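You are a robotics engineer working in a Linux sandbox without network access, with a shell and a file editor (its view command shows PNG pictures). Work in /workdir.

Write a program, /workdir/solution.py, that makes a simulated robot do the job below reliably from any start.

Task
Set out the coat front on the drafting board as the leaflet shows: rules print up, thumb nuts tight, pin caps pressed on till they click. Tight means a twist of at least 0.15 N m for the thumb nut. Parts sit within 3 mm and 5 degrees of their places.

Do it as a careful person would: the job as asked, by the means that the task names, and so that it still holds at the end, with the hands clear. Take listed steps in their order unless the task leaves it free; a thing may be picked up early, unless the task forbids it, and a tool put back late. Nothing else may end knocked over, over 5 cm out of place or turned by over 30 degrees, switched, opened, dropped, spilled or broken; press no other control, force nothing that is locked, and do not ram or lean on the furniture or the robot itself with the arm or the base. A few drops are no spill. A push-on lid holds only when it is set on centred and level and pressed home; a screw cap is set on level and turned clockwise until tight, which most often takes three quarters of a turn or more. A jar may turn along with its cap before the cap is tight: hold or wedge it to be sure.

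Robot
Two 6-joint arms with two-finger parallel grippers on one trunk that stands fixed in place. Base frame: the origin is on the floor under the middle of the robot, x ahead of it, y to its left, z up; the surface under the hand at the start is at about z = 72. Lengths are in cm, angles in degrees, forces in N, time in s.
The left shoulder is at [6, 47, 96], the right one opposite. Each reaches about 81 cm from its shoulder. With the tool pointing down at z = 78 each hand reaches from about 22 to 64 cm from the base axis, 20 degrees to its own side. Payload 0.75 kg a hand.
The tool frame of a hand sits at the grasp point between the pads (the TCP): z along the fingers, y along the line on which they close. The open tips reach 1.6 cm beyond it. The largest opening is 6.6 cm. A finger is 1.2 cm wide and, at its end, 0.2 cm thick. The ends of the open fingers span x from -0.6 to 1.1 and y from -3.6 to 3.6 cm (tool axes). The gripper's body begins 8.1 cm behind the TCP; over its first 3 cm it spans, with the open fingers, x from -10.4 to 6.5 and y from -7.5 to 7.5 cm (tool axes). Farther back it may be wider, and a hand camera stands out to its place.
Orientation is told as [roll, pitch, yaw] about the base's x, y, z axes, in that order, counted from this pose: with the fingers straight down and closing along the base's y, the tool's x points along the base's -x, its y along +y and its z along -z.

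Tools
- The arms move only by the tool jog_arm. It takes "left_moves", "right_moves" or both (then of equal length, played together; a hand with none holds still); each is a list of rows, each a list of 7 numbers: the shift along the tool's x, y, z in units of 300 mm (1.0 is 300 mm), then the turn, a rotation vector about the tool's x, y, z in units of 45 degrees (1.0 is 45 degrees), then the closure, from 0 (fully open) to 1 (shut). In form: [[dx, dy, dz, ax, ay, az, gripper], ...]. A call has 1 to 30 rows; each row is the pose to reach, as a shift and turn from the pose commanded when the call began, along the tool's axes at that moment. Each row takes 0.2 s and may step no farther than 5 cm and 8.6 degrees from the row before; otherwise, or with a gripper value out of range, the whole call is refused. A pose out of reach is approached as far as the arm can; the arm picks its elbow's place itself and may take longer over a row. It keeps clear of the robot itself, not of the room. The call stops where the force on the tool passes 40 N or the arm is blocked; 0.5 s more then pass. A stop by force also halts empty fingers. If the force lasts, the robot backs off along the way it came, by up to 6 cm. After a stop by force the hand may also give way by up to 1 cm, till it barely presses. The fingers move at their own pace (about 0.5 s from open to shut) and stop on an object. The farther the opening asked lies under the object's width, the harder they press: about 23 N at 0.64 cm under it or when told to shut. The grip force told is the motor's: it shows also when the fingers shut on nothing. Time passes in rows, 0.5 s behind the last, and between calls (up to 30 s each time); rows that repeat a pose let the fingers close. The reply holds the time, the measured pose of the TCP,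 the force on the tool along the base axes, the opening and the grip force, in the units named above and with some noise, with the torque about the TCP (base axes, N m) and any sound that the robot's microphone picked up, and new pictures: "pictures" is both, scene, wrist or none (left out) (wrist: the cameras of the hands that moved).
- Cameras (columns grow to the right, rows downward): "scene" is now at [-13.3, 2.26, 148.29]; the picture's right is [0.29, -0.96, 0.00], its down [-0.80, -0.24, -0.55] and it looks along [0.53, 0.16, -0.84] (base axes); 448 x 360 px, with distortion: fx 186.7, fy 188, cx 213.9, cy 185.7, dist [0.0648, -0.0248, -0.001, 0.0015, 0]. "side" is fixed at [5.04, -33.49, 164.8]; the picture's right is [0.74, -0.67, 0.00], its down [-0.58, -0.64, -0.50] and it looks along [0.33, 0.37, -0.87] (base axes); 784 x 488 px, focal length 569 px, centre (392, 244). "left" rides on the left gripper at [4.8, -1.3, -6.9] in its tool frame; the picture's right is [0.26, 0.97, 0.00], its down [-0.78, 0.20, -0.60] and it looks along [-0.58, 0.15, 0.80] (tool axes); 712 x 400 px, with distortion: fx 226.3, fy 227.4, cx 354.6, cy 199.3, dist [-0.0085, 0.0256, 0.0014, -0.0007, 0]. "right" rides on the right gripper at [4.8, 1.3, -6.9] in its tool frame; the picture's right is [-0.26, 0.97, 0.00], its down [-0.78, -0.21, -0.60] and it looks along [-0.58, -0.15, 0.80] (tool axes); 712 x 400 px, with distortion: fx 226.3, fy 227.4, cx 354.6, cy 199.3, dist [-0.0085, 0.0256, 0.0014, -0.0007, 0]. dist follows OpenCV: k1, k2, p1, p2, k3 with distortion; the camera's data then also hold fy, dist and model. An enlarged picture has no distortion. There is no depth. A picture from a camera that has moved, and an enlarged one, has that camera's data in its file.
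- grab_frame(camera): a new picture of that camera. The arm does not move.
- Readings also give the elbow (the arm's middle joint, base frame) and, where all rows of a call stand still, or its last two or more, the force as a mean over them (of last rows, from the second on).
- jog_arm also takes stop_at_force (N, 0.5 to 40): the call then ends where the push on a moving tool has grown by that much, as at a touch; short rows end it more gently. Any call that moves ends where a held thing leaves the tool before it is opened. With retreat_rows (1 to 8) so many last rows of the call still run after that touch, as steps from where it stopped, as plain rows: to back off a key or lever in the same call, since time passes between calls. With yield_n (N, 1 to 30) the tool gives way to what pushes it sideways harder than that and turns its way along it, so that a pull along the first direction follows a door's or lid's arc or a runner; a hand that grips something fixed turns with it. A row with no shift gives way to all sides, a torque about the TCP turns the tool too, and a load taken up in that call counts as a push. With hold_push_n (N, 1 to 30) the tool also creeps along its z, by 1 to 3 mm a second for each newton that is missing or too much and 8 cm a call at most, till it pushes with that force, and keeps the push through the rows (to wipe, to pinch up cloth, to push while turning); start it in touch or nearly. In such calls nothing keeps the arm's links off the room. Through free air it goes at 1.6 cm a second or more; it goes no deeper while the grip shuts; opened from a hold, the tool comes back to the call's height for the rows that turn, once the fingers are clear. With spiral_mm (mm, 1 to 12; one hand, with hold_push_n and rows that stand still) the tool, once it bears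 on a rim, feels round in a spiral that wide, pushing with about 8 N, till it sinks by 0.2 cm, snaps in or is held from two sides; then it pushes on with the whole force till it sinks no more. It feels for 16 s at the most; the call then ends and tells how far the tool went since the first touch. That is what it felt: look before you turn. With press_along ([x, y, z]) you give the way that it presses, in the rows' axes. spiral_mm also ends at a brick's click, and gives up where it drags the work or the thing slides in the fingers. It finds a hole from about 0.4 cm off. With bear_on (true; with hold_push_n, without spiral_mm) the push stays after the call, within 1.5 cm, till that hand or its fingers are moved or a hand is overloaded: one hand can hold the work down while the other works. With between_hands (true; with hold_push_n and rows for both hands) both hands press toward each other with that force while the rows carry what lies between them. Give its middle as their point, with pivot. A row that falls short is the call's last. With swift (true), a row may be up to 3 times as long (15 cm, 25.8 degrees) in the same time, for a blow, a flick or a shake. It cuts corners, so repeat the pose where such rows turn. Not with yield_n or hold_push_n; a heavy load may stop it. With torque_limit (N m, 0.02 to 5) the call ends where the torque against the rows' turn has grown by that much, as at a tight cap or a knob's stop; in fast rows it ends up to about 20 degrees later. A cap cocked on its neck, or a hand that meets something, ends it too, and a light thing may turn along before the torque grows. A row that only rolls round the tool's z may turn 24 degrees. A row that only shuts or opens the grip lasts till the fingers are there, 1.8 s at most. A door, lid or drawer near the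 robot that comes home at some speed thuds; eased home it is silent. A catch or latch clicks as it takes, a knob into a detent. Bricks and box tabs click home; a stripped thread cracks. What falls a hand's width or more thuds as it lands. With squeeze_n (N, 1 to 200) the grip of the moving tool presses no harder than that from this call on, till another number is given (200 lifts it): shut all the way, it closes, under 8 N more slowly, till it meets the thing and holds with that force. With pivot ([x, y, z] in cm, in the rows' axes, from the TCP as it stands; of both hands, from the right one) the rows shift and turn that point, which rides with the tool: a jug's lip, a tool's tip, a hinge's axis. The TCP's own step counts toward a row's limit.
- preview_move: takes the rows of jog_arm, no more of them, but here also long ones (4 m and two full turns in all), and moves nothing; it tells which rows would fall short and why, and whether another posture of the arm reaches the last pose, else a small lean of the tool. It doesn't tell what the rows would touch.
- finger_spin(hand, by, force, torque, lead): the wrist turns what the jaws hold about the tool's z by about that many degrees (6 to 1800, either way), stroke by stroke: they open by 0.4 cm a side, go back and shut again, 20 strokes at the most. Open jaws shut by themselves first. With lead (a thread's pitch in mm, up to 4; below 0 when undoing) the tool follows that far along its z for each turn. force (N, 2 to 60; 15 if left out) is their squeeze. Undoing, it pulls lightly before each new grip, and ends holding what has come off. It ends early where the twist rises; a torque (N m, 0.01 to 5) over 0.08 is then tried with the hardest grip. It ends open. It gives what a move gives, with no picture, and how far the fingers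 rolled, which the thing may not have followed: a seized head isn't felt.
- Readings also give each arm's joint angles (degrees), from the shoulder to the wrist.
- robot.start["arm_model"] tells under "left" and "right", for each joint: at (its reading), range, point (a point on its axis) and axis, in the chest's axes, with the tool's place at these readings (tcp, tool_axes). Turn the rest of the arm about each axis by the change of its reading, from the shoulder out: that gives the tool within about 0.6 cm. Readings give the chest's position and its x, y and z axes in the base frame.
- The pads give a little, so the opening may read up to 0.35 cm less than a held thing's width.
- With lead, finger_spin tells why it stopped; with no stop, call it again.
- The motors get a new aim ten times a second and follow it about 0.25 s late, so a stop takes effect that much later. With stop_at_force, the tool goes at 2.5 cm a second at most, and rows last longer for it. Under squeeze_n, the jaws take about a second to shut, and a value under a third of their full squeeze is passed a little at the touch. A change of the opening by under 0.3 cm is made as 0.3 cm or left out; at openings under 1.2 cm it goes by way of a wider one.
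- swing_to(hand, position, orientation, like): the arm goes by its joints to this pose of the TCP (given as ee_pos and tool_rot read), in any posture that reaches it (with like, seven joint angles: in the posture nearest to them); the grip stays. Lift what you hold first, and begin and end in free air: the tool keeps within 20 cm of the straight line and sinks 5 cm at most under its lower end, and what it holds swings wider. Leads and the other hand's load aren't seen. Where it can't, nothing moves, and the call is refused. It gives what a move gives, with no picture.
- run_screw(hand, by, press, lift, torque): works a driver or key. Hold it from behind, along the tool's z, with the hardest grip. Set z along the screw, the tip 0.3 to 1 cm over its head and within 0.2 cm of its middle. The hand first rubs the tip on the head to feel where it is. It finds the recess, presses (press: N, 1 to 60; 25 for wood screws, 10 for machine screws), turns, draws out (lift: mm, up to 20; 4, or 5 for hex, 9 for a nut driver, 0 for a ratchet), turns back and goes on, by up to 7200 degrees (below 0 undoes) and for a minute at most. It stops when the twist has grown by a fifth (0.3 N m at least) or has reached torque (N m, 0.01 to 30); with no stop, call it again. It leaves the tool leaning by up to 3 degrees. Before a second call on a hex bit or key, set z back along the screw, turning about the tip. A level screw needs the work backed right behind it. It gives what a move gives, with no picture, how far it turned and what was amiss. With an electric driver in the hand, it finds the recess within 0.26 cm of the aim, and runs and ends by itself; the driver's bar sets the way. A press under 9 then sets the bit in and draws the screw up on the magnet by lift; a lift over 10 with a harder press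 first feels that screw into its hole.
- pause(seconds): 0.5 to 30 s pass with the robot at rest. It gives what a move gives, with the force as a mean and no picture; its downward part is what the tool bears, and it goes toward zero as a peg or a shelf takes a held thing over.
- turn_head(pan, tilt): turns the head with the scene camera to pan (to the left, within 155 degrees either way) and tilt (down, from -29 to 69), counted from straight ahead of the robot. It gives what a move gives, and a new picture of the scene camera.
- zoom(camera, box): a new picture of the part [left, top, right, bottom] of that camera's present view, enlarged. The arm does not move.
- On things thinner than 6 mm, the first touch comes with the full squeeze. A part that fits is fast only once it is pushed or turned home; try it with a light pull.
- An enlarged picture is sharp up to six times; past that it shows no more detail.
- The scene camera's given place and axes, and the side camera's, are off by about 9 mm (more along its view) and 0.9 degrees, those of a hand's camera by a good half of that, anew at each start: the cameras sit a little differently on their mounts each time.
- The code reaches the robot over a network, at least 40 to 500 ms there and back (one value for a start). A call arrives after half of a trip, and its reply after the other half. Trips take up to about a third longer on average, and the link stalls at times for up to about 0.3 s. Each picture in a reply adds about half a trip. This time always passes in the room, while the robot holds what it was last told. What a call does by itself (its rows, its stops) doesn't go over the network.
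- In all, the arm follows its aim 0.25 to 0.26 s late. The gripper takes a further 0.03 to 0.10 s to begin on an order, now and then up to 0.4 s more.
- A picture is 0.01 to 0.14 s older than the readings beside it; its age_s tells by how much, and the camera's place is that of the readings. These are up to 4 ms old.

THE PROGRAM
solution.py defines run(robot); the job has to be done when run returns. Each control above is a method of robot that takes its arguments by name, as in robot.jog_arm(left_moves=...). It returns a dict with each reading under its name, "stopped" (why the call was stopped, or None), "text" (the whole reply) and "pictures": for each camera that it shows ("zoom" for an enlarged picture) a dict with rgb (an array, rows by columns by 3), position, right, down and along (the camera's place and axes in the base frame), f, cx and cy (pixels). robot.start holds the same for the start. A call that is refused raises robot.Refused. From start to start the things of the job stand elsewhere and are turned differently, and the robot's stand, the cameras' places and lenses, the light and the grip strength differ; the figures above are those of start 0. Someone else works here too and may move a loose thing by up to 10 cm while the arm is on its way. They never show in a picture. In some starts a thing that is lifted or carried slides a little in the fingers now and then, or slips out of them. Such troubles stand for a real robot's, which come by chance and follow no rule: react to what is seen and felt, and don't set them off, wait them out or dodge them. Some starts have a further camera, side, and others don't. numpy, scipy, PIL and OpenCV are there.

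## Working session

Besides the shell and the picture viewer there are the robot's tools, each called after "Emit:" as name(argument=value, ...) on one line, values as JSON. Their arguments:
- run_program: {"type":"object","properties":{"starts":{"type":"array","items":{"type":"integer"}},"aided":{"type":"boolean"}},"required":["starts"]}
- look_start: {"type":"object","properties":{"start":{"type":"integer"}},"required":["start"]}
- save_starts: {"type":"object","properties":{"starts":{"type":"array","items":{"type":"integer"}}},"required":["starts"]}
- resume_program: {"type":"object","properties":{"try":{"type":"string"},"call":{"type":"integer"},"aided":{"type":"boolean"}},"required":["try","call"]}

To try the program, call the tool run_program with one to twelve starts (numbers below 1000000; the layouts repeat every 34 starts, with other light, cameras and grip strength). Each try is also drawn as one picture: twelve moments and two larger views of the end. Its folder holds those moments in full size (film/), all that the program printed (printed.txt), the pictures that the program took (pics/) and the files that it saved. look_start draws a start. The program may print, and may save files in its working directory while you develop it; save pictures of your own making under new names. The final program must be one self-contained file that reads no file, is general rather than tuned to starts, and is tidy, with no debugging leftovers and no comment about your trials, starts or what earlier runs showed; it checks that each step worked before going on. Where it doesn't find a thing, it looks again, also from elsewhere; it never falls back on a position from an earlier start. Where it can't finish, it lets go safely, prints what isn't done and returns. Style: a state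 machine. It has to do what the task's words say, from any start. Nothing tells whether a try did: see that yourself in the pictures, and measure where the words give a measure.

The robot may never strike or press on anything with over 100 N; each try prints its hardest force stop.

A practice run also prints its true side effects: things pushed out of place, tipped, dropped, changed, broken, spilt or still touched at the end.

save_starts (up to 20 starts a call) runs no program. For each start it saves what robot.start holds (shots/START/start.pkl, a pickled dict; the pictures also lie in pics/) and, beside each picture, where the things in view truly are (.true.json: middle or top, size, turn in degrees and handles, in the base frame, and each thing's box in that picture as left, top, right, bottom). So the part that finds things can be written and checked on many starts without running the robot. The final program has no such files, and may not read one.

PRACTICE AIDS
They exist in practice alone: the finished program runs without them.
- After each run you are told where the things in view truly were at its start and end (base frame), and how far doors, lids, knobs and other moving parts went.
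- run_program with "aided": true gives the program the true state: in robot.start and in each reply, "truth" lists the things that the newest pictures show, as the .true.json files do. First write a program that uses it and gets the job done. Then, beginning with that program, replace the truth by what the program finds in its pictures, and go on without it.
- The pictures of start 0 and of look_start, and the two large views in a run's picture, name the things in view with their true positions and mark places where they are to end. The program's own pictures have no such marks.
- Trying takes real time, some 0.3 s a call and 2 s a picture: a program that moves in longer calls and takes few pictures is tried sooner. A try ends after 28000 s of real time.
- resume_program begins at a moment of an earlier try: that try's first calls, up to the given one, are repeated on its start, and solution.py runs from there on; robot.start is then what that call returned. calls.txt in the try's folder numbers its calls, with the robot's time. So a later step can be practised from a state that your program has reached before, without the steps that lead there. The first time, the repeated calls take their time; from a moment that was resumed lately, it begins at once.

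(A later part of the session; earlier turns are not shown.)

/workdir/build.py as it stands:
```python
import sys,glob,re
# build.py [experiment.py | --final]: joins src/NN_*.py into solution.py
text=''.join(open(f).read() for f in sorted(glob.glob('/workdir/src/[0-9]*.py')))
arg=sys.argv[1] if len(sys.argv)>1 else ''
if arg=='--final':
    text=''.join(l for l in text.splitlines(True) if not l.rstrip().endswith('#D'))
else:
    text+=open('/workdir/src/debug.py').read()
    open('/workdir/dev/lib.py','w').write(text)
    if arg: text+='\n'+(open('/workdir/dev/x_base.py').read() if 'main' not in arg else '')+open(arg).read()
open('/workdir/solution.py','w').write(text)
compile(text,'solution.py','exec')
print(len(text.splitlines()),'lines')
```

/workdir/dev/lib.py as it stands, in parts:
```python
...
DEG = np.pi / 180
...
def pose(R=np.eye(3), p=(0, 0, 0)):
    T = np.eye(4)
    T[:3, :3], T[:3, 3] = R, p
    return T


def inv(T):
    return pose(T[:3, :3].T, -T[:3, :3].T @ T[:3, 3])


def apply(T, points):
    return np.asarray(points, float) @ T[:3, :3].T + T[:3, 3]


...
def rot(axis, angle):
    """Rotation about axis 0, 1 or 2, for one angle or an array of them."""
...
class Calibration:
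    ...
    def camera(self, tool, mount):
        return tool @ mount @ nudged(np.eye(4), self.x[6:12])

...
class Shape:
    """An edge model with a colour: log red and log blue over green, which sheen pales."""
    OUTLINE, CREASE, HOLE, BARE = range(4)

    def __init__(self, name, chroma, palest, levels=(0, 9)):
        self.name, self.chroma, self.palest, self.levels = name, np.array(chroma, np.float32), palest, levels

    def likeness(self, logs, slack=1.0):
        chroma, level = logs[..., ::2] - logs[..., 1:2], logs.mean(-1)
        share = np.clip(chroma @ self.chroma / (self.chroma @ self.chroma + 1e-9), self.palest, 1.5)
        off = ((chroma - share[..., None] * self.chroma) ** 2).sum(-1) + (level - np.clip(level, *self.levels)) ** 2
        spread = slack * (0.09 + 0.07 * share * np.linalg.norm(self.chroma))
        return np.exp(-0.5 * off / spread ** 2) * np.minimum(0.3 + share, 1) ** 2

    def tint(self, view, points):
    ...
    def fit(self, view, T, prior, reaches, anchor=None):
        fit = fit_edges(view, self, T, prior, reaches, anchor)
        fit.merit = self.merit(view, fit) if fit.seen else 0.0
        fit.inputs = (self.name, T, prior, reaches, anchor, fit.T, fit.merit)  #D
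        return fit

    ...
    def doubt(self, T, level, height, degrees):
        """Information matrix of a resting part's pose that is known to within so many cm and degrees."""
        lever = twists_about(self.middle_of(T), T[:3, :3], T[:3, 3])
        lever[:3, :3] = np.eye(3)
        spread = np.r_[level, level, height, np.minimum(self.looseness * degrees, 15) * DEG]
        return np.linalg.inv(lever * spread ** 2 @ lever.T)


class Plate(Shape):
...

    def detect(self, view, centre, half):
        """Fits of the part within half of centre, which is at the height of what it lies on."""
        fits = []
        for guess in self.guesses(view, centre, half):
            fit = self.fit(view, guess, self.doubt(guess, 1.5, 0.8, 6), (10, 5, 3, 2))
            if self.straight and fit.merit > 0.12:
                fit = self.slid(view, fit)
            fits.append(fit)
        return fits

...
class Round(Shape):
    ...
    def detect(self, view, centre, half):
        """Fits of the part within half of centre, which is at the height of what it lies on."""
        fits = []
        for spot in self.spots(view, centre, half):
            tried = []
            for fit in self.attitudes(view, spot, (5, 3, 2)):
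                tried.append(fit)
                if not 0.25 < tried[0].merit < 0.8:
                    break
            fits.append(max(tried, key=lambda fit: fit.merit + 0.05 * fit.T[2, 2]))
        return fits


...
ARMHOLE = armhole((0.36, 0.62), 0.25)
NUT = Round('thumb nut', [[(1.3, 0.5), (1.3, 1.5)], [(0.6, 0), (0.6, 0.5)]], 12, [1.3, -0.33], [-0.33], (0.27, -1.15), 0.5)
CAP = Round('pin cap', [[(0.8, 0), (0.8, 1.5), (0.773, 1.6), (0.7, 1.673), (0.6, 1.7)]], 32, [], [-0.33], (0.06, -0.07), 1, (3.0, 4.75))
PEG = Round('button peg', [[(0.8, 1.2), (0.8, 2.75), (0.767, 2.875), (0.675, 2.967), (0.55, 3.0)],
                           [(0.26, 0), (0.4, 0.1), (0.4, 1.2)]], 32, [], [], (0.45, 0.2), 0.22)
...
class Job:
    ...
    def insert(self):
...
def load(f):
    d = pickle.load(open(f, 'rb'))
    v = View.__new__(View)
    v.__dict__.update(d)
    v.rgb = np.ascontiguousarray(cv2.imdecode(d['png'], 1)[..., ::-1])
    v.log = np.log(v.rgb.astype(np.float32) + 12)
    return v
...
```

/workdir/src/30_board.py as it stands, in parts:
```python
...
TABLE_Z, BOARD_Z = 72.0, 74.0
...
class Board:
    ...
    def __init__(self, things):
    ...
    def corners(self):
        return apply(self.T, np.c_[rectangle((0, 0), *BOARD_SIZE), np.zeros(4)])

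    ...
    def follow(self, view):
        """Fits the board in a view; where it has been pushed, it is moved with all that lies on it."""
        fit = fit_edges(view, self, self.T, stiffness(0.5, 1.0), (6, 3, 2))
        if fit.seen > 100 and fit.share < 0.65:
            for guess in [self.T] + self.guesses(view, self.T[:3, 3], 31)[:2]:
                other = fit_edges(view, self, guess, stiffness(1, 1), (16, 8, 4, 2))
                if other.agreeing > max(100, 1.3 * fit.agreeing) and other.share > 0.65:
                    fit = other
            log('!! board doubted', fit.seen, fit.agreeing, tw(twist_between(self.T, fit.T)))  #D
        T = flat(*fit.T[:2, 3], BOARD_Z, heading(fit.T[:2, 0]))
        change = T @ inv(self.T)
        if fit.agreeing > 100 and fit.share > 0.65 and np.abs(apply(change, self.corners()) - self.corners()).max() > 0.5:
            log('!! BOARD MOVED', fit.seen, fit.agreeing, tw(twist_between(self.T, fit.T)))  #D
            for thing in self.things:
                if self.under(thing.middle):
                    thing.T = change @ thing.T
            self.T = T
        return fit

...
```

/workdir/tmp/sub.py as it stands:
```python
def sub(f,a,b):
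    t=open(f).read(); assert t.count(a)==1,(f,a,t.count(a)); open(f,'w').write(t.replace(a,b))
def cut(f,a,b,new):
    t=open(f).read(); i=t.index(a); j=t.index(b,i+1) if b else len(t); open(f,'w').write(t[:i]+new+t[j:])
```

View /workdir/tmp/m1.png

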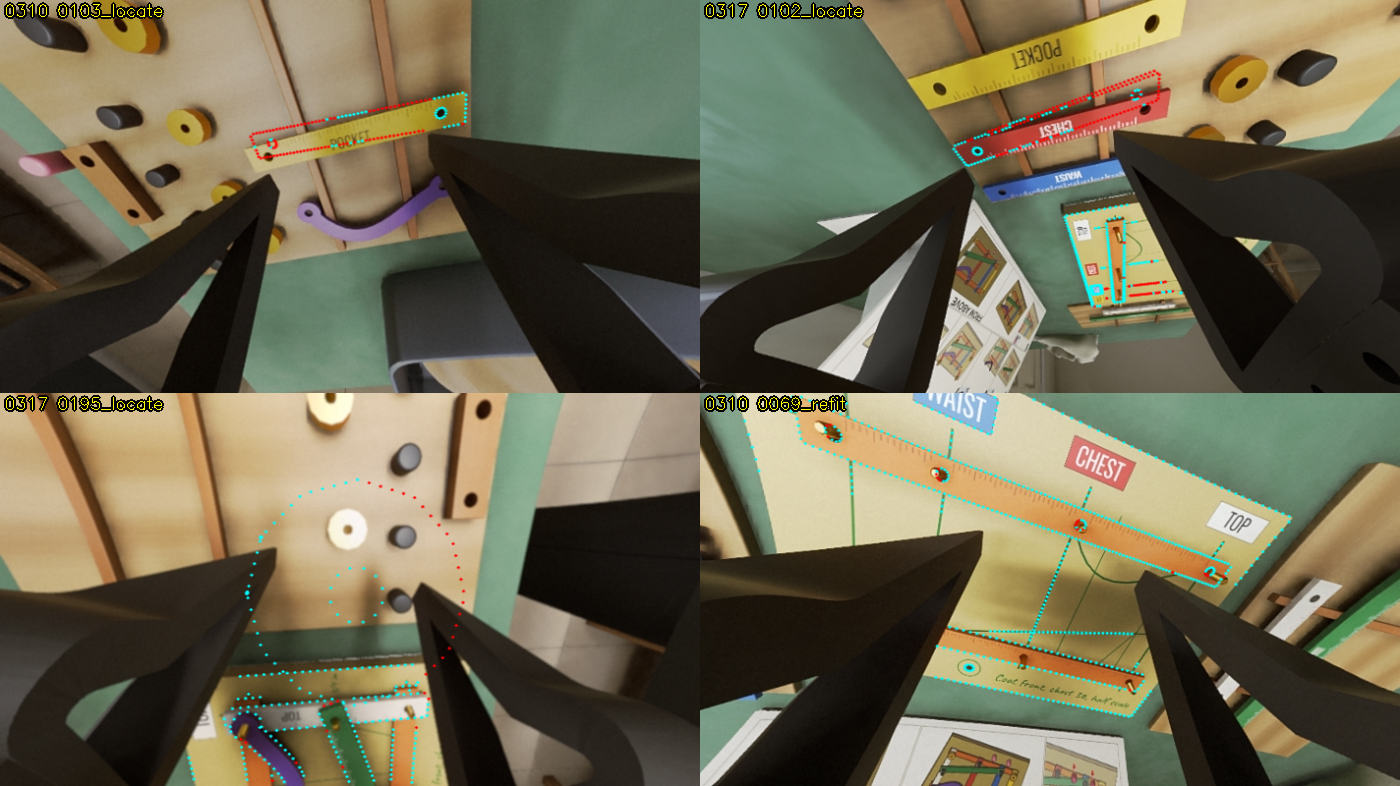

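```bash
cd /workdir && python3 - <<'EOF'
import sys; sys.path.insert(0,'tmp')
from sub import *
P='src/50_parts.py'
sub(P, '''    def __init__(self, name, chroma, palest, levels=(0, 9)):
        self.name, self.chroma, self.palest, self.levels = name, np.array(chroma, np.float32), palest, levels
''', '''    def __init__(self, name, chroma, palest, levels=(0, 9), glare=0.0):
        self.name, self.chroma = name, np.array(chroma, np.float32)
        self.palest, self.levels, self.glare = palest, levels, glare
''')
sub(P, '''        return np.exp(-0.5 * off / spread ** 2) * np.minimum(0.3 + share, 1) ** 2
''', '''        like = np.exp(-0.5 * off / spread ** 2) * np.minimum(0.3 + share, 1) ** 2
        return like if slack == 1 else np.maximum(like, self.glare * np.clip((logs.min(-1) - 4.95) / 0.35, 0, 1))
''')
sub(P, "log red and log blue over green, which sheen pales.", "log red and log blue over green, which sheen pales and glare may whiten.")
sub(P, "(0.27, -1.15), 0.5)", "(0.27, -1.15), 0.5, (0, 9), 0.6)")
sub(P, '''    def detect(self, view, centre, half):
        """Fits of the part within half of centre, which is at the height of what it lies on."""
        fits = []
        for spot in''', '''    def flipped(self, T):
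        return T @ pose(rot(0, np.pi), 2 * self.middle)

    def support(self, fit):
        """Ranks rival attitudes: edges beyond the outline count for one, and none reaches below the table."""
        others = fit.agrees[fit.kinds != self.OUTLINE]
        sunk = max(0, TABLE_Z - 0.5 - apply(fit.T, self.hull)[:, 2].min())
        return fit.merit + 0.1 * np.tanh((2.5 * others.sum() - 1.5 * len(others)) / 20) + 0.02 * fit.T[2, 2] - 0.2 * sunk

    def detect(self, view, centre, half):
        """Fits of the part within half of centre, which is at the height of what it lies on."""
        fits = []
        for spot in''')
sub(P, "max(tried, key=lambda fit: fit.merit + 0.05 * fit.T[2, 2])", "max(tried, key=self.support)")
sub('src/30_board.py', '''        change = T @ inv(self.T)
        if fit.agreeing > 100 and fit.share > 0.65 and np.abs(apply(change, self.corners()) - self.corners()).max() > 0.5:
''', '''        change, doubt = T @ inv(self.T), 0.2 + 0.02 * np.linalg.norm(view.camera[:3, 3] - T[:3, 3])
        if fit.agreeing > 100 and fit.share > 0.65 and np.abs(apply(change, self.corners()) - self.corners()).max() > doubt:
''')
EOF
python3 build.py && cat > tmp/at1.py <<'EOF'
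import sys,glob,os
os.environ['OFFLINE']='1'
sys.path[:0]=['dev','tmp']
from lib import *
SH={s.name:s for s in (NUT,CAP,PEG)}
for f in sorted(glob.glob('runs/031_*/v/*_refit.pkl')+glob.glob('runs/031_*/v/*_examine.pkl')):
    d=pickle.load(open(f,'rb'))
    if not d['inputs'] or d['inputs'][0][0] not in SH: continue
    name,T,prior,reaches,anchor,Tf,merit=d['inputs'][0]; s=SH[name]
    if s is not PEG and merit>0.6 and hash(f)%6: continue
    v=load(f)
    a=s.fit(v,Tf,s.doubt(Tf,.3,.3,3),(6,3,2)); F=s.flipped(Tf); b=s.fit(v,F,s.doubt(F,.3,.3,3),(10,5,3,2))
    ang=np.arccos(-v.camera[2,2])/DEG
    if s is PEG or s.support(a)-s.support(b)<0.1 or merit<0.6 and a.merit>0.45: print(f[9:].replace('/v/',' ')[5:-4],name[-3:],'ang %.0f up %.0f old %.2f | %.2f %.2f | flip %.2f %.2f'%(ang,Tf[2,2],merit,a.merit,s.support(a),b.merit,s.support(b)))
EOF
time python3 tmp/at1.py | awk '{printf "%s%s", $0, (NR%2?"  ##  ":"\n")}'
```

```text
1925 lines
0 0002_examine nut ang 27 up 0 old 0.23 | 0.22 0.13 | flip 0.16 0.07  ##  0 0003_examine nut ang 27 up -0 old 0.13 | 0.13 0.04 | flip 0.12 0.02
0 0004_examine nut ang 27 up -0 old 0.19 | 0.18 0.08 | flip 0.14 0.05  ##  0 0005_examine cap ang 27 up 0 old 0.49 | 0.50 0.51 | flip 0.35 0.34
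0 0007_examine nut ang 26 up 0 old 0.20 | 0.18 0.09 | flip 0.15 0.05  ##  0 0008_examine nut ang 26 up -0 old 0.16 | 0.14 0.05 | flip 0.14 0.05
0 0009_examine nut ang 26 up 0 old 0.14 | 0.14 0.04 | flip 0.10 -0.00  ##  0 0010_examine nut ang 26 up 1 old 0.09 | 0.04 -0.02 | flip 0.05 -0.06
0 0011_examine nut ang 26 up 0 old 0.13 | 0.12 0.06 | flip 0.06 -0.02  ##  0 0012_examine nut ang 26 up 0 old 0.19 | 0.18 0.09 | flip 0.14 0.05
0 0013_examine cap ang 26 up -0 old 0.44 | 0.44 0.44 | flip 0.43 0.43  ##  0 0014_examine cap ang 26 up -0 old 0.18 | 0.15 0.15 | flip 0.14 0.14
0 0016_examine cap ang 26 up -0 old 0.28 | 0.26 0.26 | flip 0.26 0.27  ##  0 0019_examine nut ang 28 up 0 old 0.23 | 0.23 0.13 | flip 0.23 0.13
0 0020_examine cap ang 28 up 0 old 0.37 | 0.32 0.32 | flip 0.28 0.28  ##  0 0021_examine cap ang 28 up 1 old 0.43 | 0.47 0.49 | flip 0.38 0.27
0 0023_examine peg ang 28 up 1 old 0.89 | 0.84 0.85 | flip 0.60 0.49  ##  0 0026_examine nut ang 28 up -0 old 0.23 | 0.23 0.13 | flip 0.19 0.09
0 0027_examine nut ang 28 up 1 old 0.08 | 0.09 0.01 | flip 0.07 -0.05  ##  0 0028_examine nut ang 28 up 0 old 0.27 | 0.27 0.17 | flip 0.22 0.12
0 0029_examine nut ang 28 up 0 old 0.12 | 0.10 0.01 | flip 0.11 0.01  ##  0 0030_examine nut ang 28 up -0 old 0.12 | 0.11 0.01 | flip 0.05 -0.04
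0 0037_examine nut ang 28 up -0 old 0.20 | 0.21 0.11 | flip 0.17 0.07  ##  0 0040_examine cap ang 28 up -0 old 0.32 | 0.36 0.35 | flip 0.29 0.29
0 0042_examine cap ang 28 up -0 old 0.32 | 0.31 0.31 | flip 0.26 0.26  ##  0 0044_examine peg ang 28 up 0 old 0.14 | 0.13 0.04 | flip 0.14 0.04
0 0050_examine cap ang 28 up 0 old 0.36 | 0.32 0.33 | flip 0.33 0.33  ##  0 0051_examine cap ang 28 up 0 old 0.24 | 0.28 0.28 | flip 0.23 0.23
0 0052_examine peg ang 28 up 1 old 0.94 | 0.93 0.95 | flip 0.62 0.50  ##  0 0053_examine peg ang 28 up 0 old 0.48 | 0.45 0.46 | flip 0.38 0.28
0 0135_examine nut ang 36 up 0 old 0.43 | 0.40 0.32 | flip 0.37 0.26  ##  0 0136_examine nut ang 36 up 0 old 0.24 | 0.22 0.13 | flip 0.19 0.09
0 0137_examine nut ang 36 up -0 old 0.23 | 0.22 0.12 | flip 0.24 0.15  ##  0 0139_examine nut ang 27 up -0 old 0.49 | 0.50 0.45 | flip 0.38 0.29
0 0140_examine nut ang 27 up 0 old 0.36 | 0.38 0.29 | flip 0.32 0.23  ##  0 0142_examine nut ang 27 up -0 old 0.28 | 0.24 0.14 | flip 0.23 0.13
0 0143_examine nut ang 27 up -0 old 0.34 | 0.36 0.28 | flip 0.33 0.23  ##  0 0144_examine nut ang 27 up -0 old 0.18 | 0.19 0.09 | flip 0.15 0.05
0 0146_examine nut ang 26 up 1 old 0.21 | 0.20 0.13 | flip 0.19 0.07  ##  0 0147_examine nut ang 26 up -0 old 0.36 | 0.35 0.25 | flip 0.30 0.20
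0 0150_examine nut ang 38 up -0 old 0.14 | 0.12 0.03 | flip 0.12 0.02  ##  0 0151_examine nut ang 38 up 0 old 0.26 | 0.29 0.20 | flip 0.22 0.12
0 0152_examine nut ang 38 up 0 old 0.29 | 0.28 0.19 | flip 0.25 0.15  ##  0 0250_refit cap ang 56 up 1 old 0.53 | 0.53 0.55 | flip 0.04 -0.06
0 0252_refit cap ang 56 up 1 old 0.60 | 0.57 0.59 | flip 0.14 0.03  ##  0 0305_examine peg ang 28 up 1 old 0.80 | 0.83 0.85 | flip 0.53 0.42
0 0307_refit peg ang 37 up 1 old 0.93 | 0.93 0.95 | flip 0.60 0.49  ##  0 0308_refit peg ang 37 up 1 old 0.72 | 0.88 0.91 | flip 0.62 0.51
0 0309_examine peg ang 28 up 1 old 0.93 | 0.93 0.95 | flip 0.61 0.49  ##  0 0311_refit peg ang 46 up 1 old 0.95 | 0.95 0.99 | flip 0.57 0.45
0 0312_refit peg ang 46 up 1 old 0.83 | 0.86 0.92 | flip 0.40 0.31  ##  0 0313_refit peg ang 45 up 1 old 0.84 | 0.85 0.91 | flip 0.43 0.34
0 0314_refit peg ang 46 up 1 old 0.70 | 0.67 0.66 | flip 0.36 0.27  ##  0 0315_refit peg ang 27 up 1 old 0.94 | 0.94 0.96 | flip 0.62 0.50
0 0316_examine peg ang 28 up 1 old 0.03 | 0.04 0.06 | flip 0.04 -0.08  ##  0 0331_examine peg ang 28 up 1 old 0.31 | 0.23 0.17 | flip 0.27 0.15
0 0334_examine peg ang 38 up 0 old 0.20 | 0.22 0.18 | flip 0.12 0.05  ##  0 0336_examine peg ang 38 up 0 old 0.22 | 0.20 0.11 | flip 0.23 0.15
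0 0337_examine peg ang 38 up 0 old 0.21 | 0.21 0.11 | flip 0.18 0.10  ##  0 0340_examine peg ang 28 up -0 old 0.32 | 0.33 0.24 | flip 0.30 0.21
0 0344_examine peg ang 27 up 1 old 0.25 | 0.25 0.27 | flip 0.16 0.05  ##  0 0347_examine peg ang 26 up 1 old 0.13 | 0.11 0.06 | flip 0.11 0.00
0 0348_examine peg ang 26 up 1 old 0.12 | 0.12 0.07 | flip 0.07 -0.04  ##  0 0350_examine peg ang 27 up 1 old 0.27 | 0.26 0.28 | flip 0.21 0.09
0 0352_examine peg ang 27 up 0 old 0.48 | 0.43 0.36 | flip 0.51 0.42  ##  0 0353_examine peg ang 27 up 0 old 0.53 | 0.53 0.50 | flip 0.41 0.32
0 0359_examine peg ang 27 up 0 old 0.34 | 0.36 0.33 | flip 0.29 0.20  ##  11 0002_examine nut ang 28 up -0 old 0.24 | 0.23 0.14 | flip 0.22 0.12
11 0003_examine nut ang 28 up 0 old 0.20 | 0.23 0.15 | flip 0.17 0.10  ##  11 0004_examine nut ang 28 up -0 old 0.22 | 0.24 0.14 | flip 0.17 0.07
11 0005_examine nut ang 28 up 0 old 0.14 | 0.14 0.06 | flip 0.12 0.01  ##  11 0006_examine nut ang 28 up -0 old 0.20 | 0.21 0.13 | flip 0.18 0.09
11 0007_examine nut ang 28 up 1 old 0.18 | 0.10 0.03 | flip 0.08 -0.04  ##  11 0009_examine nut ang 27 up -0 old 0.18 | 0.16 0.06 | flip 0.17 0.07
11 0010_examine nut ang 27 up -0 old 0.15 | 0.12 0.02 | flip 0.11 0.02  ##  11 0011_examine cap ang 27 up -0 old 0.21 | 0.21 0.21 | flip 0.23 0.23
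11 0013_examine nut ang 27 up -0 old 0.32 | 0.30 0.20 | flip 0.36 0.26  ##  11 0014_examine nut ang 27 up -0 old 0.23 | 0.24 0.14 | flip 0.21 0.11
11 0015_examine nut ang 27 up -0 old 0.30 | 0.30 0.23 | flip 0.25 0.16  ##  11 0016_examine nut ang 27 up 0 old 0.21 | 0.21 0.12 | flip 0.22 0.11
11 0017_examine nut ang 27 up 0 old 0.12 | 0.13 0.03 | flip 0.14 0.04  ##  11 0020_examine cap ang 27 up 0 old 0.26 | 0.28 0.28 | flip 0.25 0.25
11 0021_examine cap ang 27 up 0 old 0.40 | 0.41 0.41 | flip 0.35 0.35  ##  11 0022_examine peg ang 27 up 1 old 0.97 | 0.97 1.02 | flip 0.63 0.51
11 0023_examine peg ang 27 up -0 old 0.17 | 0.17 0.07 | flip 0.20 0.14  ##  11 0024_examine peg ang 27 up 0 old 0.22 | 0.23 0.24 | flip 0.19 0.10
11 0032_examine cap ang 27 up -0 old 0.41 | 0.37 0.37 | flip 0.38 0.38  ##  11 0033_examine cap ang 27 up 0 old 0.32 | 0.32 0.33 | flip 0.28 0.28
11 0034_examine cap ang 27 up 0 old 0.32 | 0.32 0.33 | flip 0.26 0.26  ##  11 0041_examine nut ang 27 up 0 old 0.21 | 0.19 0.10 | flip 0.16 0.05
11 0042_examine nut ang 27 up 0 old 0.24 | 0.23 0.14 | flip 0.21 0.12  ##  11 0044_examine cap ang 27 up 0 old 0.45 | 0.42 0.43 | flip 0.41 0.41
11 0045_examine cap ang 27 up 0 old 0.29 | 0.28 0.28 | flip 0.23 0.23  ##  11 0048_examine cap ang 27 up -0 old 0.34 | 0.40 0.40 | flip 0.50 0.50
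11 0049_examine peg ang 27 up 1 old 0.78 | 0.77 0.79 | flip 0.50 0.38  ##  11 0052_examine nut ang 27 up -0 old 0.15 | 0.14 0.04 | flip 0.11 0.01
11 0143_refit nut ang 18 up 1 old 0.49 | 0.97 1.05 | flip 0.75 0.64  ##  11 0145_examine nut ang 11 up 0 old 0.24 | 0.25 0.16 | flip 0.22 0.12
11 0147_examine nut ang 11 up 1 old 0.32 | 0.32 0.25 | flip 0.34 0.23  ##  11 0148_examine nut ang 11 up -0 old 0.31 | 0.31 0.21 | flip 0.27 0.17
11 0151_examine nut ang 11 up 1 old 0.29 | 0.29 0.22 | flip 0.32 0.20  ##  11 0152_examine nut ang 11 up 0 old 0.38 | 0.36 0.26 | flip 0.36 0.26
11 0157_examine nut ang 18 up 0 old 0.33 | 0.28 0.19 | flip 0.29 0.19  ##  11 0159_examine nut ang 47 up -0 old 0.27 | 0.28 0.20 | flip 0.24 0.15
11 0160_examine nut ang 47 up -0 old 0.45 | 0.54 0.57 | flip 0.33 0.27  ##  11 0161_examine nut ang 47 up -0 old 0.46 | 0.49 0.48 | flip 0.39 0.32
11 0162_examine nut ang 47 up 0 old 0.25 | 0.27 0.21 | flip 0.28 0.18  ##  11 0163_examine nut ang 47 up 0 old 0.38 | 0.38 0.29 | flip 0.34 0.24
11 0165_examine nut ang 47 up 0 old 0.33 | 0.27 0.22 | flip 0.28 0.18  ##  11 0167_examine nut ang 18 up 1 old 0.52 | 0.97 1.05 | flip 0.75 0.64
14 0003_examine nut ang 27 up -0 old 0.18 | 0.21 0.14 | flip 0.16 0.07  ##  14 0004_examine nut ang 27 up 0 old 0.23 | 0.20 0.10 | flip 0.20 0.10
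14 0005_examine cap ang 27 up 0 old 0.35 | 0.33 0.33 | flip 0.24 0.23  ##  14 0008_examine nut ang 27 up 1 old 0.18 | 0.18 0.10 | flip 0.16 0.04
14 0009_examine nut ang 27 up 0 old 0.14 | 0.12 0.02 | flip 0.11 0.01  ##  14 0010_examine nut ang 27 up -0 old 0.20 | 0.17 0.07 | flip 0.15 0.06
14 0011_examine nut ang 27 up -0 old 0.14 | 0.15 0.06 | flip 0.11 0.02  ##  14 0013_examine nut ang 27 up 1 old 0.17 | 0.18 0.10 | flip 0.17 0.05
14 0021_examine nut ang 28 up -0 old 0.21 | 0.21 0.11 | flip 0.16 0.06  ##  14 0022_examine cap ang 28 up 1 old 0.53 | 0.50 0.52 | flip 0.38 0.27
14 0023_examine cap ang 28 up 0 old 0.32 | 0.32 0.32 | flip 0.24 0.24  ##  14 0025_examine peg ang 28 up 1 old 0.96 | 0.96 0.99 | flip 0.64 0.52
14 0026_examine peg ang 28 up -0 old 0.41 | 0.37 0.29 | flip 0.28 0.20  ##  14 0030_examine nut ang 28 up 1 old 0.27 | 0.27 0.19 | flip 0.28 0.16
14 0031_examine nut ang 28 up 1 old 0.13 | 0.08 0.00 | flip 0.09 -0.03  ##  14 0032_examine nut ang 28 up 0 old 0.14 | 0.09 0.00 | flip 0.08 -0.02
14 0033_examine nut ang 28 up 1 old 0.11 | 0.11 0.03 | flip 0.08 -0.04  ##  14 0035_examine peg ang 28 up 1 old 0.97 | 0.97 1.02 | flip 0.63 0.51
14 0036_examine peg ang 28 up 1 old 0.15 | 0.14 0.16 | flip 0.10 -0.02  ##  14 0037_examine peg ang 28 up 1 old 0.40 | 0.39 0.41 | flip 0.28 0.16
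14 0043_examine cap ang 28 up -0 old 0.30 | 0.36 0.36 | flip 0.28 0.28  ##  14 0046_examine cap ang 28 up -0 old 0.34 | 0.32 0.32 | flip 0.28 0.28
2 0003_examine nut ang 27 up -0 old 0.16 | 0.17 0.07 | flip 0.09 -0.01  ##  2 0004_examine nut ang 27 up -0 old 0.20 | 0.18 0.09 | flip 0.20 0.10
2 0005_examine nut ang 27 up -0 old 0.16 | 0.20 0.11 | flip 0.15 0.06  ##  2 0006_examine nut ang 27 up -0 old 0.16 | 0.16 0.06 | flip 0.12 0.02
2 0007_examine nut ang 27 up 0 old 0.14 | 0.10 0.01 | flip 0.14 0.04  ##  2 0008_examine nut ang 27 up 0 old 0.16 | 0.19 0.09 | flip 0.21 0.10
2 0009_examine nut ang 27 up 0 old 0.24 | 0.22 0.14 | flip 0.21 0.11  ##  2 0010_examine nut ang 27 up 0 old 0.22 | 0.21 0.12 | flip 0.18 0.08
2 0011_examine peg ang 27 up 0 old 0.20 | 0.25 0.21 | flip 0.07 -0.02  ##  2 0012_examine peg ang 27 up -0 old 0.19 | 0.19 0.10 | flip 0.16 0.09
2 0014_examine nut ang 27 up 1 old 0.10 | 0.12 0.04 | flip 0.13 0.01  ##  2 0015_examine nut ang 27 up 1 old 0.15 | 0.16 0.08 | flip 0.15 0.03
2 0016_examine nut ang 27 up 0 old 0.26 | 0.27 0.17 | flip 0.24 0.13  ##  2 0017_examine cap ang 27 up -0 old 0.23 | 0.22 0.22 | flip 0.20 0.20
2 0019_examine nut ang 27 up 0 old 0.17 | 0.16 0.06 | flip 0.15 0.04  ##  2 0020_examine nut ang 27 up 0 old 0.19 | 0.18 0.11 | flip 0.17 0.07
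2 0021_examine nut ang 27 up 0 old 0.20 | 0.18 0.09 | flip 0.15 0.05  ##  2 0022_examine nut ang 27 up -0 old 0.22 | 0.20 0.10 | flip 0.17 0.07
2 0023_examine nut ang 27 up -0 old 0.18 | 0.16 0.06 | flip 0.11 0.01  ##  2 0028_examine nut ang 27 up 0 old 0.32 | 0.32 0.22 | flip 0.27 0.17
2 0032_examine peg ang 27 up 1 old 0.97 | 0.97 1.01 | flip 0.63 0.51  ##  2 0036_examine nut ang 27 up -0 old 0.32 | 0.35 0.26 | flip 0.28 0.18
2 0037_examine nut ang 27 up -0 old 0.20 | 0.22 0.12 | flip 0.17 0.07  ##  2 0040_examine cap ang 27 up 0 old 0.23 | 0.19 0.19 | flip 0.29 0.29
2 0043_examine cap ang 27 up -0 old 0.29 | 0.31 0.31 | flip 0.25 0.25  ##  2 0044_examine cap ang 27 up 0 old 0.32 | 0.32 0.32 | flip 0.27 0.27
2 0048_examine peg ang 27 up 0 old 0.96 | 0.96 1.05 | flip 0.48 0.39  ##  2 0049_examine peg ang 27 up 0 old 0.18 | 0.15 0.06 | flip 0.13 0.03
2 0163_refit nut ang 66 up 1 old 0.51 | 0.49 0.47 | flip 0.35 0.23  ##  2 0169_refit nut ang 18 up 1 old 0.22 | 0.82 0.90 | flip 0.61 0.50
2 0172_examine nut ang 10 up -0 old 0.31 | 0.29 0.21 | flip 0.27 0.20  ##  2 0175_examine nut ang 11 up -0 old 0.35 | 0.25 0.16 | flip 0.20 0.11
2 0181_examine nut ang 10 up 1 old 0.12 | 0.11 0.04 | flip 0.13 0.01  ##  2 0182_examine nut ang 10 up -0 old 0.23 | 0.21 0.12 | flip 0.17 0.07
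2 0183_examine nut ang 10 up 1 old 0.19 | 0.16 0.08 | flip 0.18 0.06  ##  2 0184_examine nut ang 10 up -0 old 0.34 | 0.34 0.25 | flip 0.35 0.29
2 0185_examine nut ang 10 up 1 old 0.18 | 0.18 0.10 | flip 0.15 0.03  ##  2 0190_examine nut ang 56 up -0 old 0.36 | 0.36 0.27 | flip 0.29 0.19
2 0191_examine nut ang 56 up 1 old 0.20 | 0.20 0.14 | flip 0.22 0.10  ##  2 0192_examine nut ang 56 up -0 old 0.26 | 0.24 0.14 | flip 0.23 0.14
2 0193_examine nut ang 56 up -0 old 0.23 | 0.23 0.13 | flip 0.22 0.12  ##  2 0194_examine nut ang 56 up 1 old 0.16 | 0.16 0.08 | flip 0.16 0.05
2 0195_examine nut ang 56 up 1 old 0.33 | 0.37 0.29 | flip 0.39 0.27  ##  2 0196_examine nut ang 18 up 1 old 0.21 | 0.75 0.82 | flip 0.59 0.48
2 0199_examine nut ang 10 up -0 old 0.53 | 0.53 0.53 | flip 0.41 0.33  ##  2 0202_examine nut ang 10 up -0 old 0.36 | 0.26 0.17 | flip 0.25 0.15
2 0203_examine nut ang 10 up 0 old 0.29 | 0.27 0.18 | flip 0.24 0.14  ##  2 0209_examine nut ang 10 up -0 old 0.27 | 0.25 0.16 | flip 0.21 0.11
2 0210_examine nut ang 10 up -0 old 0.24 | 0.23 0.13 | flip 0.22 0.12  ##  2 0211_examine nut ang 10 up -0 old 0.31 | 0.31 0.22 | flip 0.29 0.20
2 0215_examine nut ang 56 up 0 old 0.53 | 0.53 0.57 | flip 0.38 0.30  ##  2 0216_examine nut ang 56 up 0 old 0.37 | 0.34 0.25 | flip 0.35 0.25
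2 0217_examine nut ang 56 up 1 old 0.24 | 0.23 0.15 | flip 0.19 0.08  ##  2 0218_examine nut ang 56 up 1 old 0.32 | 0.32 0.24 | flip 0.36 0.24
2 0219_examine nut ang 56 up -0 old 0.25 | 0.23 0.12 | flip 0.21 0.11  ##  2 0220_examine nut ang 56 up -0 old 0.41 | 0.40 0.32 | flip 0.33 0.23
2 0221_examine nut ang 56 up -0 old 0.33 | 0.21 0.11 | flip 0.18 0.09  ##  2 0222_examine nut ang 18 up 1 old 0.21 | 0.84 0.91 | flip 0.61 0.50
2 0225_examine nut ang 10 up -0 old 0.47 | 0.47 0.46 | flip 0.37 0.29  ##  2 0228_examine nut ang 10 up -0 old 0.37 | 0.32 0.23 | flip 0.29 0.19
2 0229_examine nut ang 10 up 0 old 0.28 | 0.28 0.18 | flip 0.24 0.14  ##  3 0002_examine nut ang 27 up 0 old 0.30 | 0.28 0.19 | flip 0.26 0.16
3 0003_examine nut ang 27 up 0 old 0.32 | 0.29 0.20 | flip 0.21 0.10  ##  3 0005_examine cap ang 27 up 0 old 0.46 | 0.47 0.47 | flip 0.41 0.41
3 0006_examine cap ang 27 up -0 old 0.41 | 0.27 0.27 | flip 0.39 0.44  ##  3 0008_examine nut ang 27 up -0 old 0.15 | 0.13 0.05 | flip 0.07 -0.03
3 0009_examine nut ang 27 up -0 old 0.16 | 0.12 0.03 | flip 0.07 -0.02  ##  3 0011_examine nut ang 27 up 0 old 0.18 | 0.19 0.09 | flip 0.16 0.06
3 0012_examine nut ang 27 up 0 old 0.17 | 0.19 0.10 | flip 0.14 0.04  ##  3 0014_examine cap ang 27 up 0 old 0.19 | 0.17 0.17 | flip 0.17 0.08
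3 0015_examine cap ang 27 up -0 old 0.31 | 0.29 0.29 | flip 0.26 0.27  ##  3 0016_examine cap ang 27 up -0 old 0.21 | 0.18 0.18 | flip 0.20 0.20
3 0017_examine cap ang 27 up 0 old 0.45 | 0.45 0.48 | flip 0.44 0.44  ##  3 0022_examine cap ang 36 up -0 old 0.40 | 0.42 0.42 | flip 0.40 0.40
3 0023_examine cap ang 36 up 0 old 0.23 | 0.21 0.22 | flip 0.20 0.19  ##  3 0024_examine cap ang 36 up 0 old 0.47 | 0.46 0.47 | flip 0.45 0.44
3 0025_examine cap ang 36 up 0 old 0.28 | 0.23 0.17 | flip 0.20 0.19  ##  3 0027_examine peg ang 36 up 1 old 0.87 | 0.86 0.86 | flip 0.60 0.49
3 0030_examine nut ang 27 up 0 old 0.26 | 0.25 0.17 | flip 0.18 0.08  ##  3 0031_examine nut ang 27 up -0 old 0.17 | 0.16 0.05 | flip 0.11 0.02
3 0034_examine cap ang 27 up 1 old 0.49 | 0.54 0.56 | flip 0.47 0.35  ##  3 0038_examine cap ang 27 up -0 old 0.36 | 0.36 0.36 | flip 0.28 0.28
3 0043_examine nut ang 27 up 0 old 0.18 | 0.18 0.08 | flip 0.23 0.13  ##  3 0044_examine cap ang 27 up -0 old 0.24 | 0.22 0.12 | flip 0.34 0.34
3 0051_examine peg ang 27 up -1 old 0.95 | 0.93 0.98 | flip 0.74 0.65  ##  3 0052_examine peg ang 27 up -0 old 0.30 | 0.32 0.26 | flip 0.32 0.23
3 0054_examine cap ang 27 up 0 old 0.31 | 0.29 0.29 | flip 0.24 0.23  ##  3 0057_examine cap ang 27 up -0 old 0.43 | 0.46 0.46 | flip 0.37 0.37
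3 0066_examine cap ang 27 up 0 old 0.36 | 0.36 0.36 | flip 0.27 0.27  ##  3 0158_refit nut ang 66 up 1 old 0.46 | 0.45 0.44 | flip 0.33 0.21
3 0171_refit nut ang 17 up 1 old 0.53 | 0.97 1.04 | flip 0.75 0.64  ##  3 0202_refit nut ang 46 up 1 old 0.45 | 0.89 0.99 | flip 0.57 0.45
3 0265_examine peg ang 27 up 1 old 0.86 | 0.85 0.87 | flip 0.57 0.45  ##  3 0267_refit peg ang 32 up 1 old 0.94 | 0.94 0.96 | flip 0.64 0.52
3 0268_refit peg ang 31 up 1 old 0.88 | 0.91 0.93 | flip 0.60 0.48  ##  3 0269_refit peg ang 31 up 1 old 0.91 | 0.91 0.93 | flip 0.55 0.44
3 0270_refit peg ang 31 up 1 old 0.91 | 0.91 0.93 | flip 0.60 0.49  ##  3 0271_refit peg ang 27 up 1 old 0.91 | 0.89 0.91 | flip 0.60 0.48
3 0272_examine peg ang 27 up 1 old 0.86 | 0.86 0.85 | flip 0.90 0.95  ##  3 0274_refit peg ang 31 up 1 old 0.85 | 0.85 0.83 | flip 0.92 0.97
3 0275_refit peg ang 31 up 1 old 0.75 | 0.77 0.79 | flip 0.94 1.02  ##  3 0276_examine peg ang 27 up 1 old 0.94 | 0.94 0.96 | flip 0.95 0.99
3 0278_refit peg ang 36 up 1 old 0.88 | 0.88 0.90 | flip 0.93 0.98  ##  3 0279_refit peg ang 36 up 1 old 0.58 | 0.67 0.69 | flip 0.90 0.97
3 0280_refit peg ang 35 up 1 old 0.58 | 0.62 0.64 | flip 0.90 0.97  ##  3 0281_refit peg ang 37 up 1 old 0.73 | 0.65 0.68 | flip 0.81 0.88
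3 0282_refit peg ang 27 up 1 old 0.80 | 0.80 0.82 | flip 0.82 0.88  ##  7 0003_examine nut ang 27 up 0 old 0.29 | 0.27 0.18 | flip 0.25 0.16
7 0004_examine nut ang 27 up 0 old 0.42 | 0.47 0.45 | flip 0.34 0.23  ##  7 0005_examine cap ang 27 up -0 old 0.49 | 0.49 0.48 | flip 0.46 0.47
7 0007_examine nut ang 26 up 1 old 0.20 | 0.18 0.10 | flip 0.17 0.05  ##  7 0008_examine nut ang 26 up 1 old 0.12 | 0.11 0.03 | flip 0.10 -0.02
7 0009_examine nut ang 26 up 1 old 0.15 | 0.11 0.05 | flip 0.10 -0.02  ##  7 0010_examine nut ang 26 up -0 old 0.17 | 0.14 0.05 | flip 0.11 0.01
7 0011_examine nut ang 26 up 0 old 0.18 | 0.20 0.10 | flip 0.17 0.07  ##  7 0012_examine nut ang 26 up -0 old 0.13 | 0.12 0.02 | flip 0.09 -0.00
7 0015_examine cap ang 26 up 0 old 0.20 | 0.17 0.17 | flip 0.18 0.08  ##  7 0019_examine nut ang 46 up -0 old 0.22 | 0.21 0.11 | flip 0.23 0.14
7 0025_examine peg ang 46 up -0 old 0.38 | 0.36 0.26 | flip 0.34 0.27  ##  7 0026_examine peg ang 46 up -0 old 0.24 | 0.23 0.15 | flip 0.33 0.23
7 0027_examine peg ang 46 up 0 old 0.31 | 0.30 0.23 | flip 0.24 0.15  ##  7 0028_examine peg ang 46 up 0 old 0.23 | 0.24 0.24 | flip 0.16 0.07
7 0032_examine nut ang 28 up 0 old 0.26 | 0.26 0.17 | flip 0.19 0.09  ##  7 0033_examine nut ang 28 up 0 old 0.21 | 0.20 0.11 | flip 0.22 0.11
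7 0034_examine nut ang 28 up 1 old 0.22 | 0.23 0.15 | flip 0.20 0.08  ##  7 0035_examine nut ang 28 up -0 old 0.18 | 0.15 0.05 | flip 0.14 0.05
7 0036_examine nut ang 28 up 1 old 0.12 | 0.11 0.03 | flip 0.11 -0.01  ##  7 0037_examine nut ang 28 up 1 old 0.12 | 0.10 0.02 | flip 0.09 -0.03
7 0038_examine nut ang 28 up 1 old 0.09 | 0.09 0.01 | flip 0.09 -0.03  ##  7 0039_examine nut ang 28 up -0 old 0.15 | 0.15 0.05 | flip 0.17 0.07
7 0040_examine peg ang 28 up 1 old 0.89 | 0.94 0.97 | flip 0.62 0.50  ##  7 0044_examine peg ang 28 up 1 old 0.63 | 0.63 0.65 | flip 0.38 0.26
7 0050_examine peg ang 47 up 0 old 0.27 | 0.27 0.29 | flip 0.23 0.15  ##  7 0051_examine peg ang 47 up 0 old 0.19 | 0.21 0.19 | flip 0.13 0.03
7 0053_examine peg ang 28 up 0 old 0.37 | 0.30 0.31 | flip 0.24 0.14  ##  7 0054_examine peg ang 28 up 0 old 0.18 | 0.17 0.11 | flip 0.09 -0.00
7 0058_examine peg ang 47 up 0 old 0.16 | 0.15 0.07 | flip 0.15 0.06  ##  7 0060_examine peg ang 28 up 1 old 0.18 | 0.18 0.20 | flip 0.12 -0.00
7 0062_examine peg ang 11 up 1 old 0.20 | 0.21 0.15 | flip 0.21 0.09  ##  7 0063_examine peg ang 11 up -0 old 0.34 | 0.32 0.22 | flip 0.30 0.22
7 0067_examine peg ang 36 up 0 old 0.20 | 0.22 0.15 | flip 0.13 0.04  ##  7 0068_examine peg ang 36 up -0 old 0.18 | 0.18 0.09 | flip 0.14 0.08
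7 0069_examine peg ang 36 up -0 old 0.26 | 0.27 0.17 | flip 0.22 0.14  ##  7 0070_examine peg ang 36 up 0 old 0.35 | 0.27 0.18 | flip 0.32 0.22
7 0074_examine peg ang 27 up 0 old 0.19 | 0.26 0.24 | flip 0.17 0.10  ##  7 0075_examine peg ang 27 up 0 old 0.14 | 0.08 0.02 | flip 0.10 0.01
7 0076_examine peg ang 27 up 1 old 0.30 | 0.28 0.30 | flip 0.19 0.08  ##  7 0077_examine peg ang 27 up -0 old 0.29 | 0.28 0.19 | flip 0.29 0.20
7 0104_examine peg ang 47 up -0 old 0.17 | 0.19 0.11 | flip 0.13 0.06  ##  7 0105_examine peg ang 47 up -0 old 0.21 | 0.22 0.25 | flip 0.20 0.12
7 0106_examine peg ang 47 up 0 old 0.36 | 0.27 0.24 | flip 0.24 0.14  ##  7 0107_examine peg ang 47 up -0 old 0.32 | 0.28 0.19 | flip 0.27 0.18
7 0109_examine peg ang 28 up 1 old 0.25 | 0.26 0.26 | flip 0.20 0.08  ##  7 0110_examine peg ang 28 up 0 old 0.29 | 0.24 0.18 | flip 0.26 0.16
7 0112_examine peg ang 19 up 1 old 0.05 | 0.04 0.06 | flip 0.02 -0.09  ##  7 0114_examine peg ang 11 up -0 old 0.31 | 0.31 0.21 | flip 0.28 0.27
7 0117_examine peg ang 37 up -0 old 0.40 | 0.38 0.30 | flip 0.25 0.17  ##  7 0121_examine peg ang 47 up 0 old 0.14 | 0.20 0.14 | flip 0.07 -0.01
7 0123_examine peg ang 28 up 1 old 0.90 | 0.90 0.92 | flip 0.61 0.49  ##  7 0194_examine nut ang 17 up 1 old 0.36 | 0.97 1.05 | flip 0.75 0.64
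7 0198_examine nut ang 28 up 0 old 0.21 | 0.19 0.10 | flip 0.23 0.13  ##  7 0199_examine nut ang 28 up 0 old 0.18 | 0.20 0.11 | flip 0.14 0.03
7 0200_examine nut ang 28 up -0 old 0.16 | 0.16 0.05 | flip 0.15 0.05  ##  7 0201_examine nut ang 28 up -0 old 0.25 | 0.27 0.16 | flip 0.22 0.12
7 0230_examine nut ang 28 up 1 old 0.28 | 0.91 1.01 | flip 0.60 0.48  ##  7 0233_examine nut ang 27 up -0 old 0.18 | 0.14 0.03 | flip 0.13 0.04
7 0234_examine nut ang 27 up -0 old 0.31 | 0.31 0.22 | flip 0.24 0.16  ##  7 0235_examine nut ang 27 up 1 old 0.13 | 0.14 0.07 | flip 0.14 0.02
7 0236_examine nut ang 27 up 0 old 0.14 | 0.13 0.04 | flip 0.11 0.01  ##  7 0238_examine nut ang 27 up 1 old 0.26 | 0.25 0.17 | flip 0.24 0.13
7 0239_examine nut ang 27 up 0 old 0.16 | 0.16 0.07 | flip 0.16 0.05  ##  7 0240_examine nut ang 27 up -0 old 0.20 | 0.23 0.15 | flip 0.23 0.13
7 0241_examine nut ang 27 up -0 old 0.23 | 0.21 0.11 | flip 0.19 0.09  ##  7 0242_examine nut ang 27 up -0 old 0.26 | 0.26 0.16 | flip 0.25 0.15
7 0243_examine nut ang 27 up 0 old 0.26 | 0.26 0.16 | flip 0.20 0.10  ##  7 0244_examine nut ang 27 up 0 old 0.19 | 0.23 0.13 | flip 0.18 0.08
7 0245_examine nut ang 27 up 0 old 0.16 | 0.16 0.06 | flip 0.17 0.07  ##  7 0246_examine nut ang 27 up -0 old 0.20 | 0.19 0.09 | flip 0.17 0.07
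7 0249_examine nut ang 27 up -0 old 0.25 | 0.25 0.15 | flip 0.15 0.05  ##  7 0250_examine nut ang 27 up 0 old 0.26 | 0.25 0.15 | flip 0.22 0.12
7 0251_examine nut ang 27 up 1 old 0.25 | 0.25 0.18 | flip 0.26 0.14  ##  7 0252_examine nut ang 27 up 1 old 0.10 | 0.11 0.04 | flip 0.11 -0.01
7 0253_examine nut ang 27 up 1 old 0.11 | 0.11 0.03 | flip 0.14 0.02  ##  7 0260_refit nut ang 31 up 1 old 0.59 | 0.59 0.69 | flip 0.38 0.26
7 0261_refit nut ang 31 up 1 old 0.59 | 0.59 0.68 | flip 0.39 0.27  ##  7 0263_refit nut ang 31 up 1 old 0.58 | 0.58 0.68 | flip 0.38 0.26
7 0267_refit nut ang 31 up 1 old 0.58 | 0.58 0.68 | flip 0.41 0.29  ##  7 0342_examine peg ang 28 up 1 old 0.94 | 0.94 0.96 | flip 0.62 0.50
7 0344_refit peg ang 28 up 1 old 0.94 | 0.94 0.96 | flip 0.62 0.50  ##  7 0345_refit peg ang 28 up 1 old 0.92 | 0.92 0.94 | flip 0.56 0.44
7 0346_examine peg ang 28 up 1 old 0.94 | 0.94 0.96 | flip 0.62 0.50  ##  7 0348_refit peg ang 36 up 1 old 0.94 | 0.94 0.96 | flip 0.65 0.54
7 0349_refit peg ang 36 up 1 old 0.86 | 0.82 0.86 | flip 0.37 0.25  ##  7 0350_refit peg ang 35 up 1 old 0.76 | 0.74 0.79 | flip 0.51 0.40
7 0351_refit peg ang 36 up 1 old 0.60 | 0.61 0.59 | flip 0.39 0.28  ##  7 0352_refit peg ang 27 up 1 old 0.83 | 0.82 0.84 | flip 0.53 0.41
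7 0353_examine peg ang 28 up 1 old 0.93 | 0.94 0.96 | flip 0.46 0.34  ##  7 0355_refit peg ang 32 up 1 old 0.94 | 0.94 0.96 | flip 0.64 0.52
7 0356_refit peg ang 32 up 1 old 0.87 | 0.87 0.89 | flip 0.62 0.50  ##  7 0357_examine peg ang 28 up 1 old 0.93 | 0.94 0.96 | flip 0.61 0.49
7 0359_refit peg ang 36 up 1 old 0.94 | 0.94 0.96 | flip 0.68 0.56  ##  7 0360_refit peg ang 36 up 1 old 0.92 | 0.89 0.94 | flip 0.48 0.37
7 0361_refit peg ang 36 up 1 old 0.89 | 0.89 0.94 | flip 0.45 0.33  ##  7 0362_refit peg ang 36 up 1 old 0.70 | 0.66 0.65 | flip 0.38 0.27
7 0363_refit peg ang 27 up 1 old 0.86 | 0.86 0.88 | flip 0.52 0.40  ##  
real	0m18.993s
user	0m16.474s
sys	0m1.247s
```

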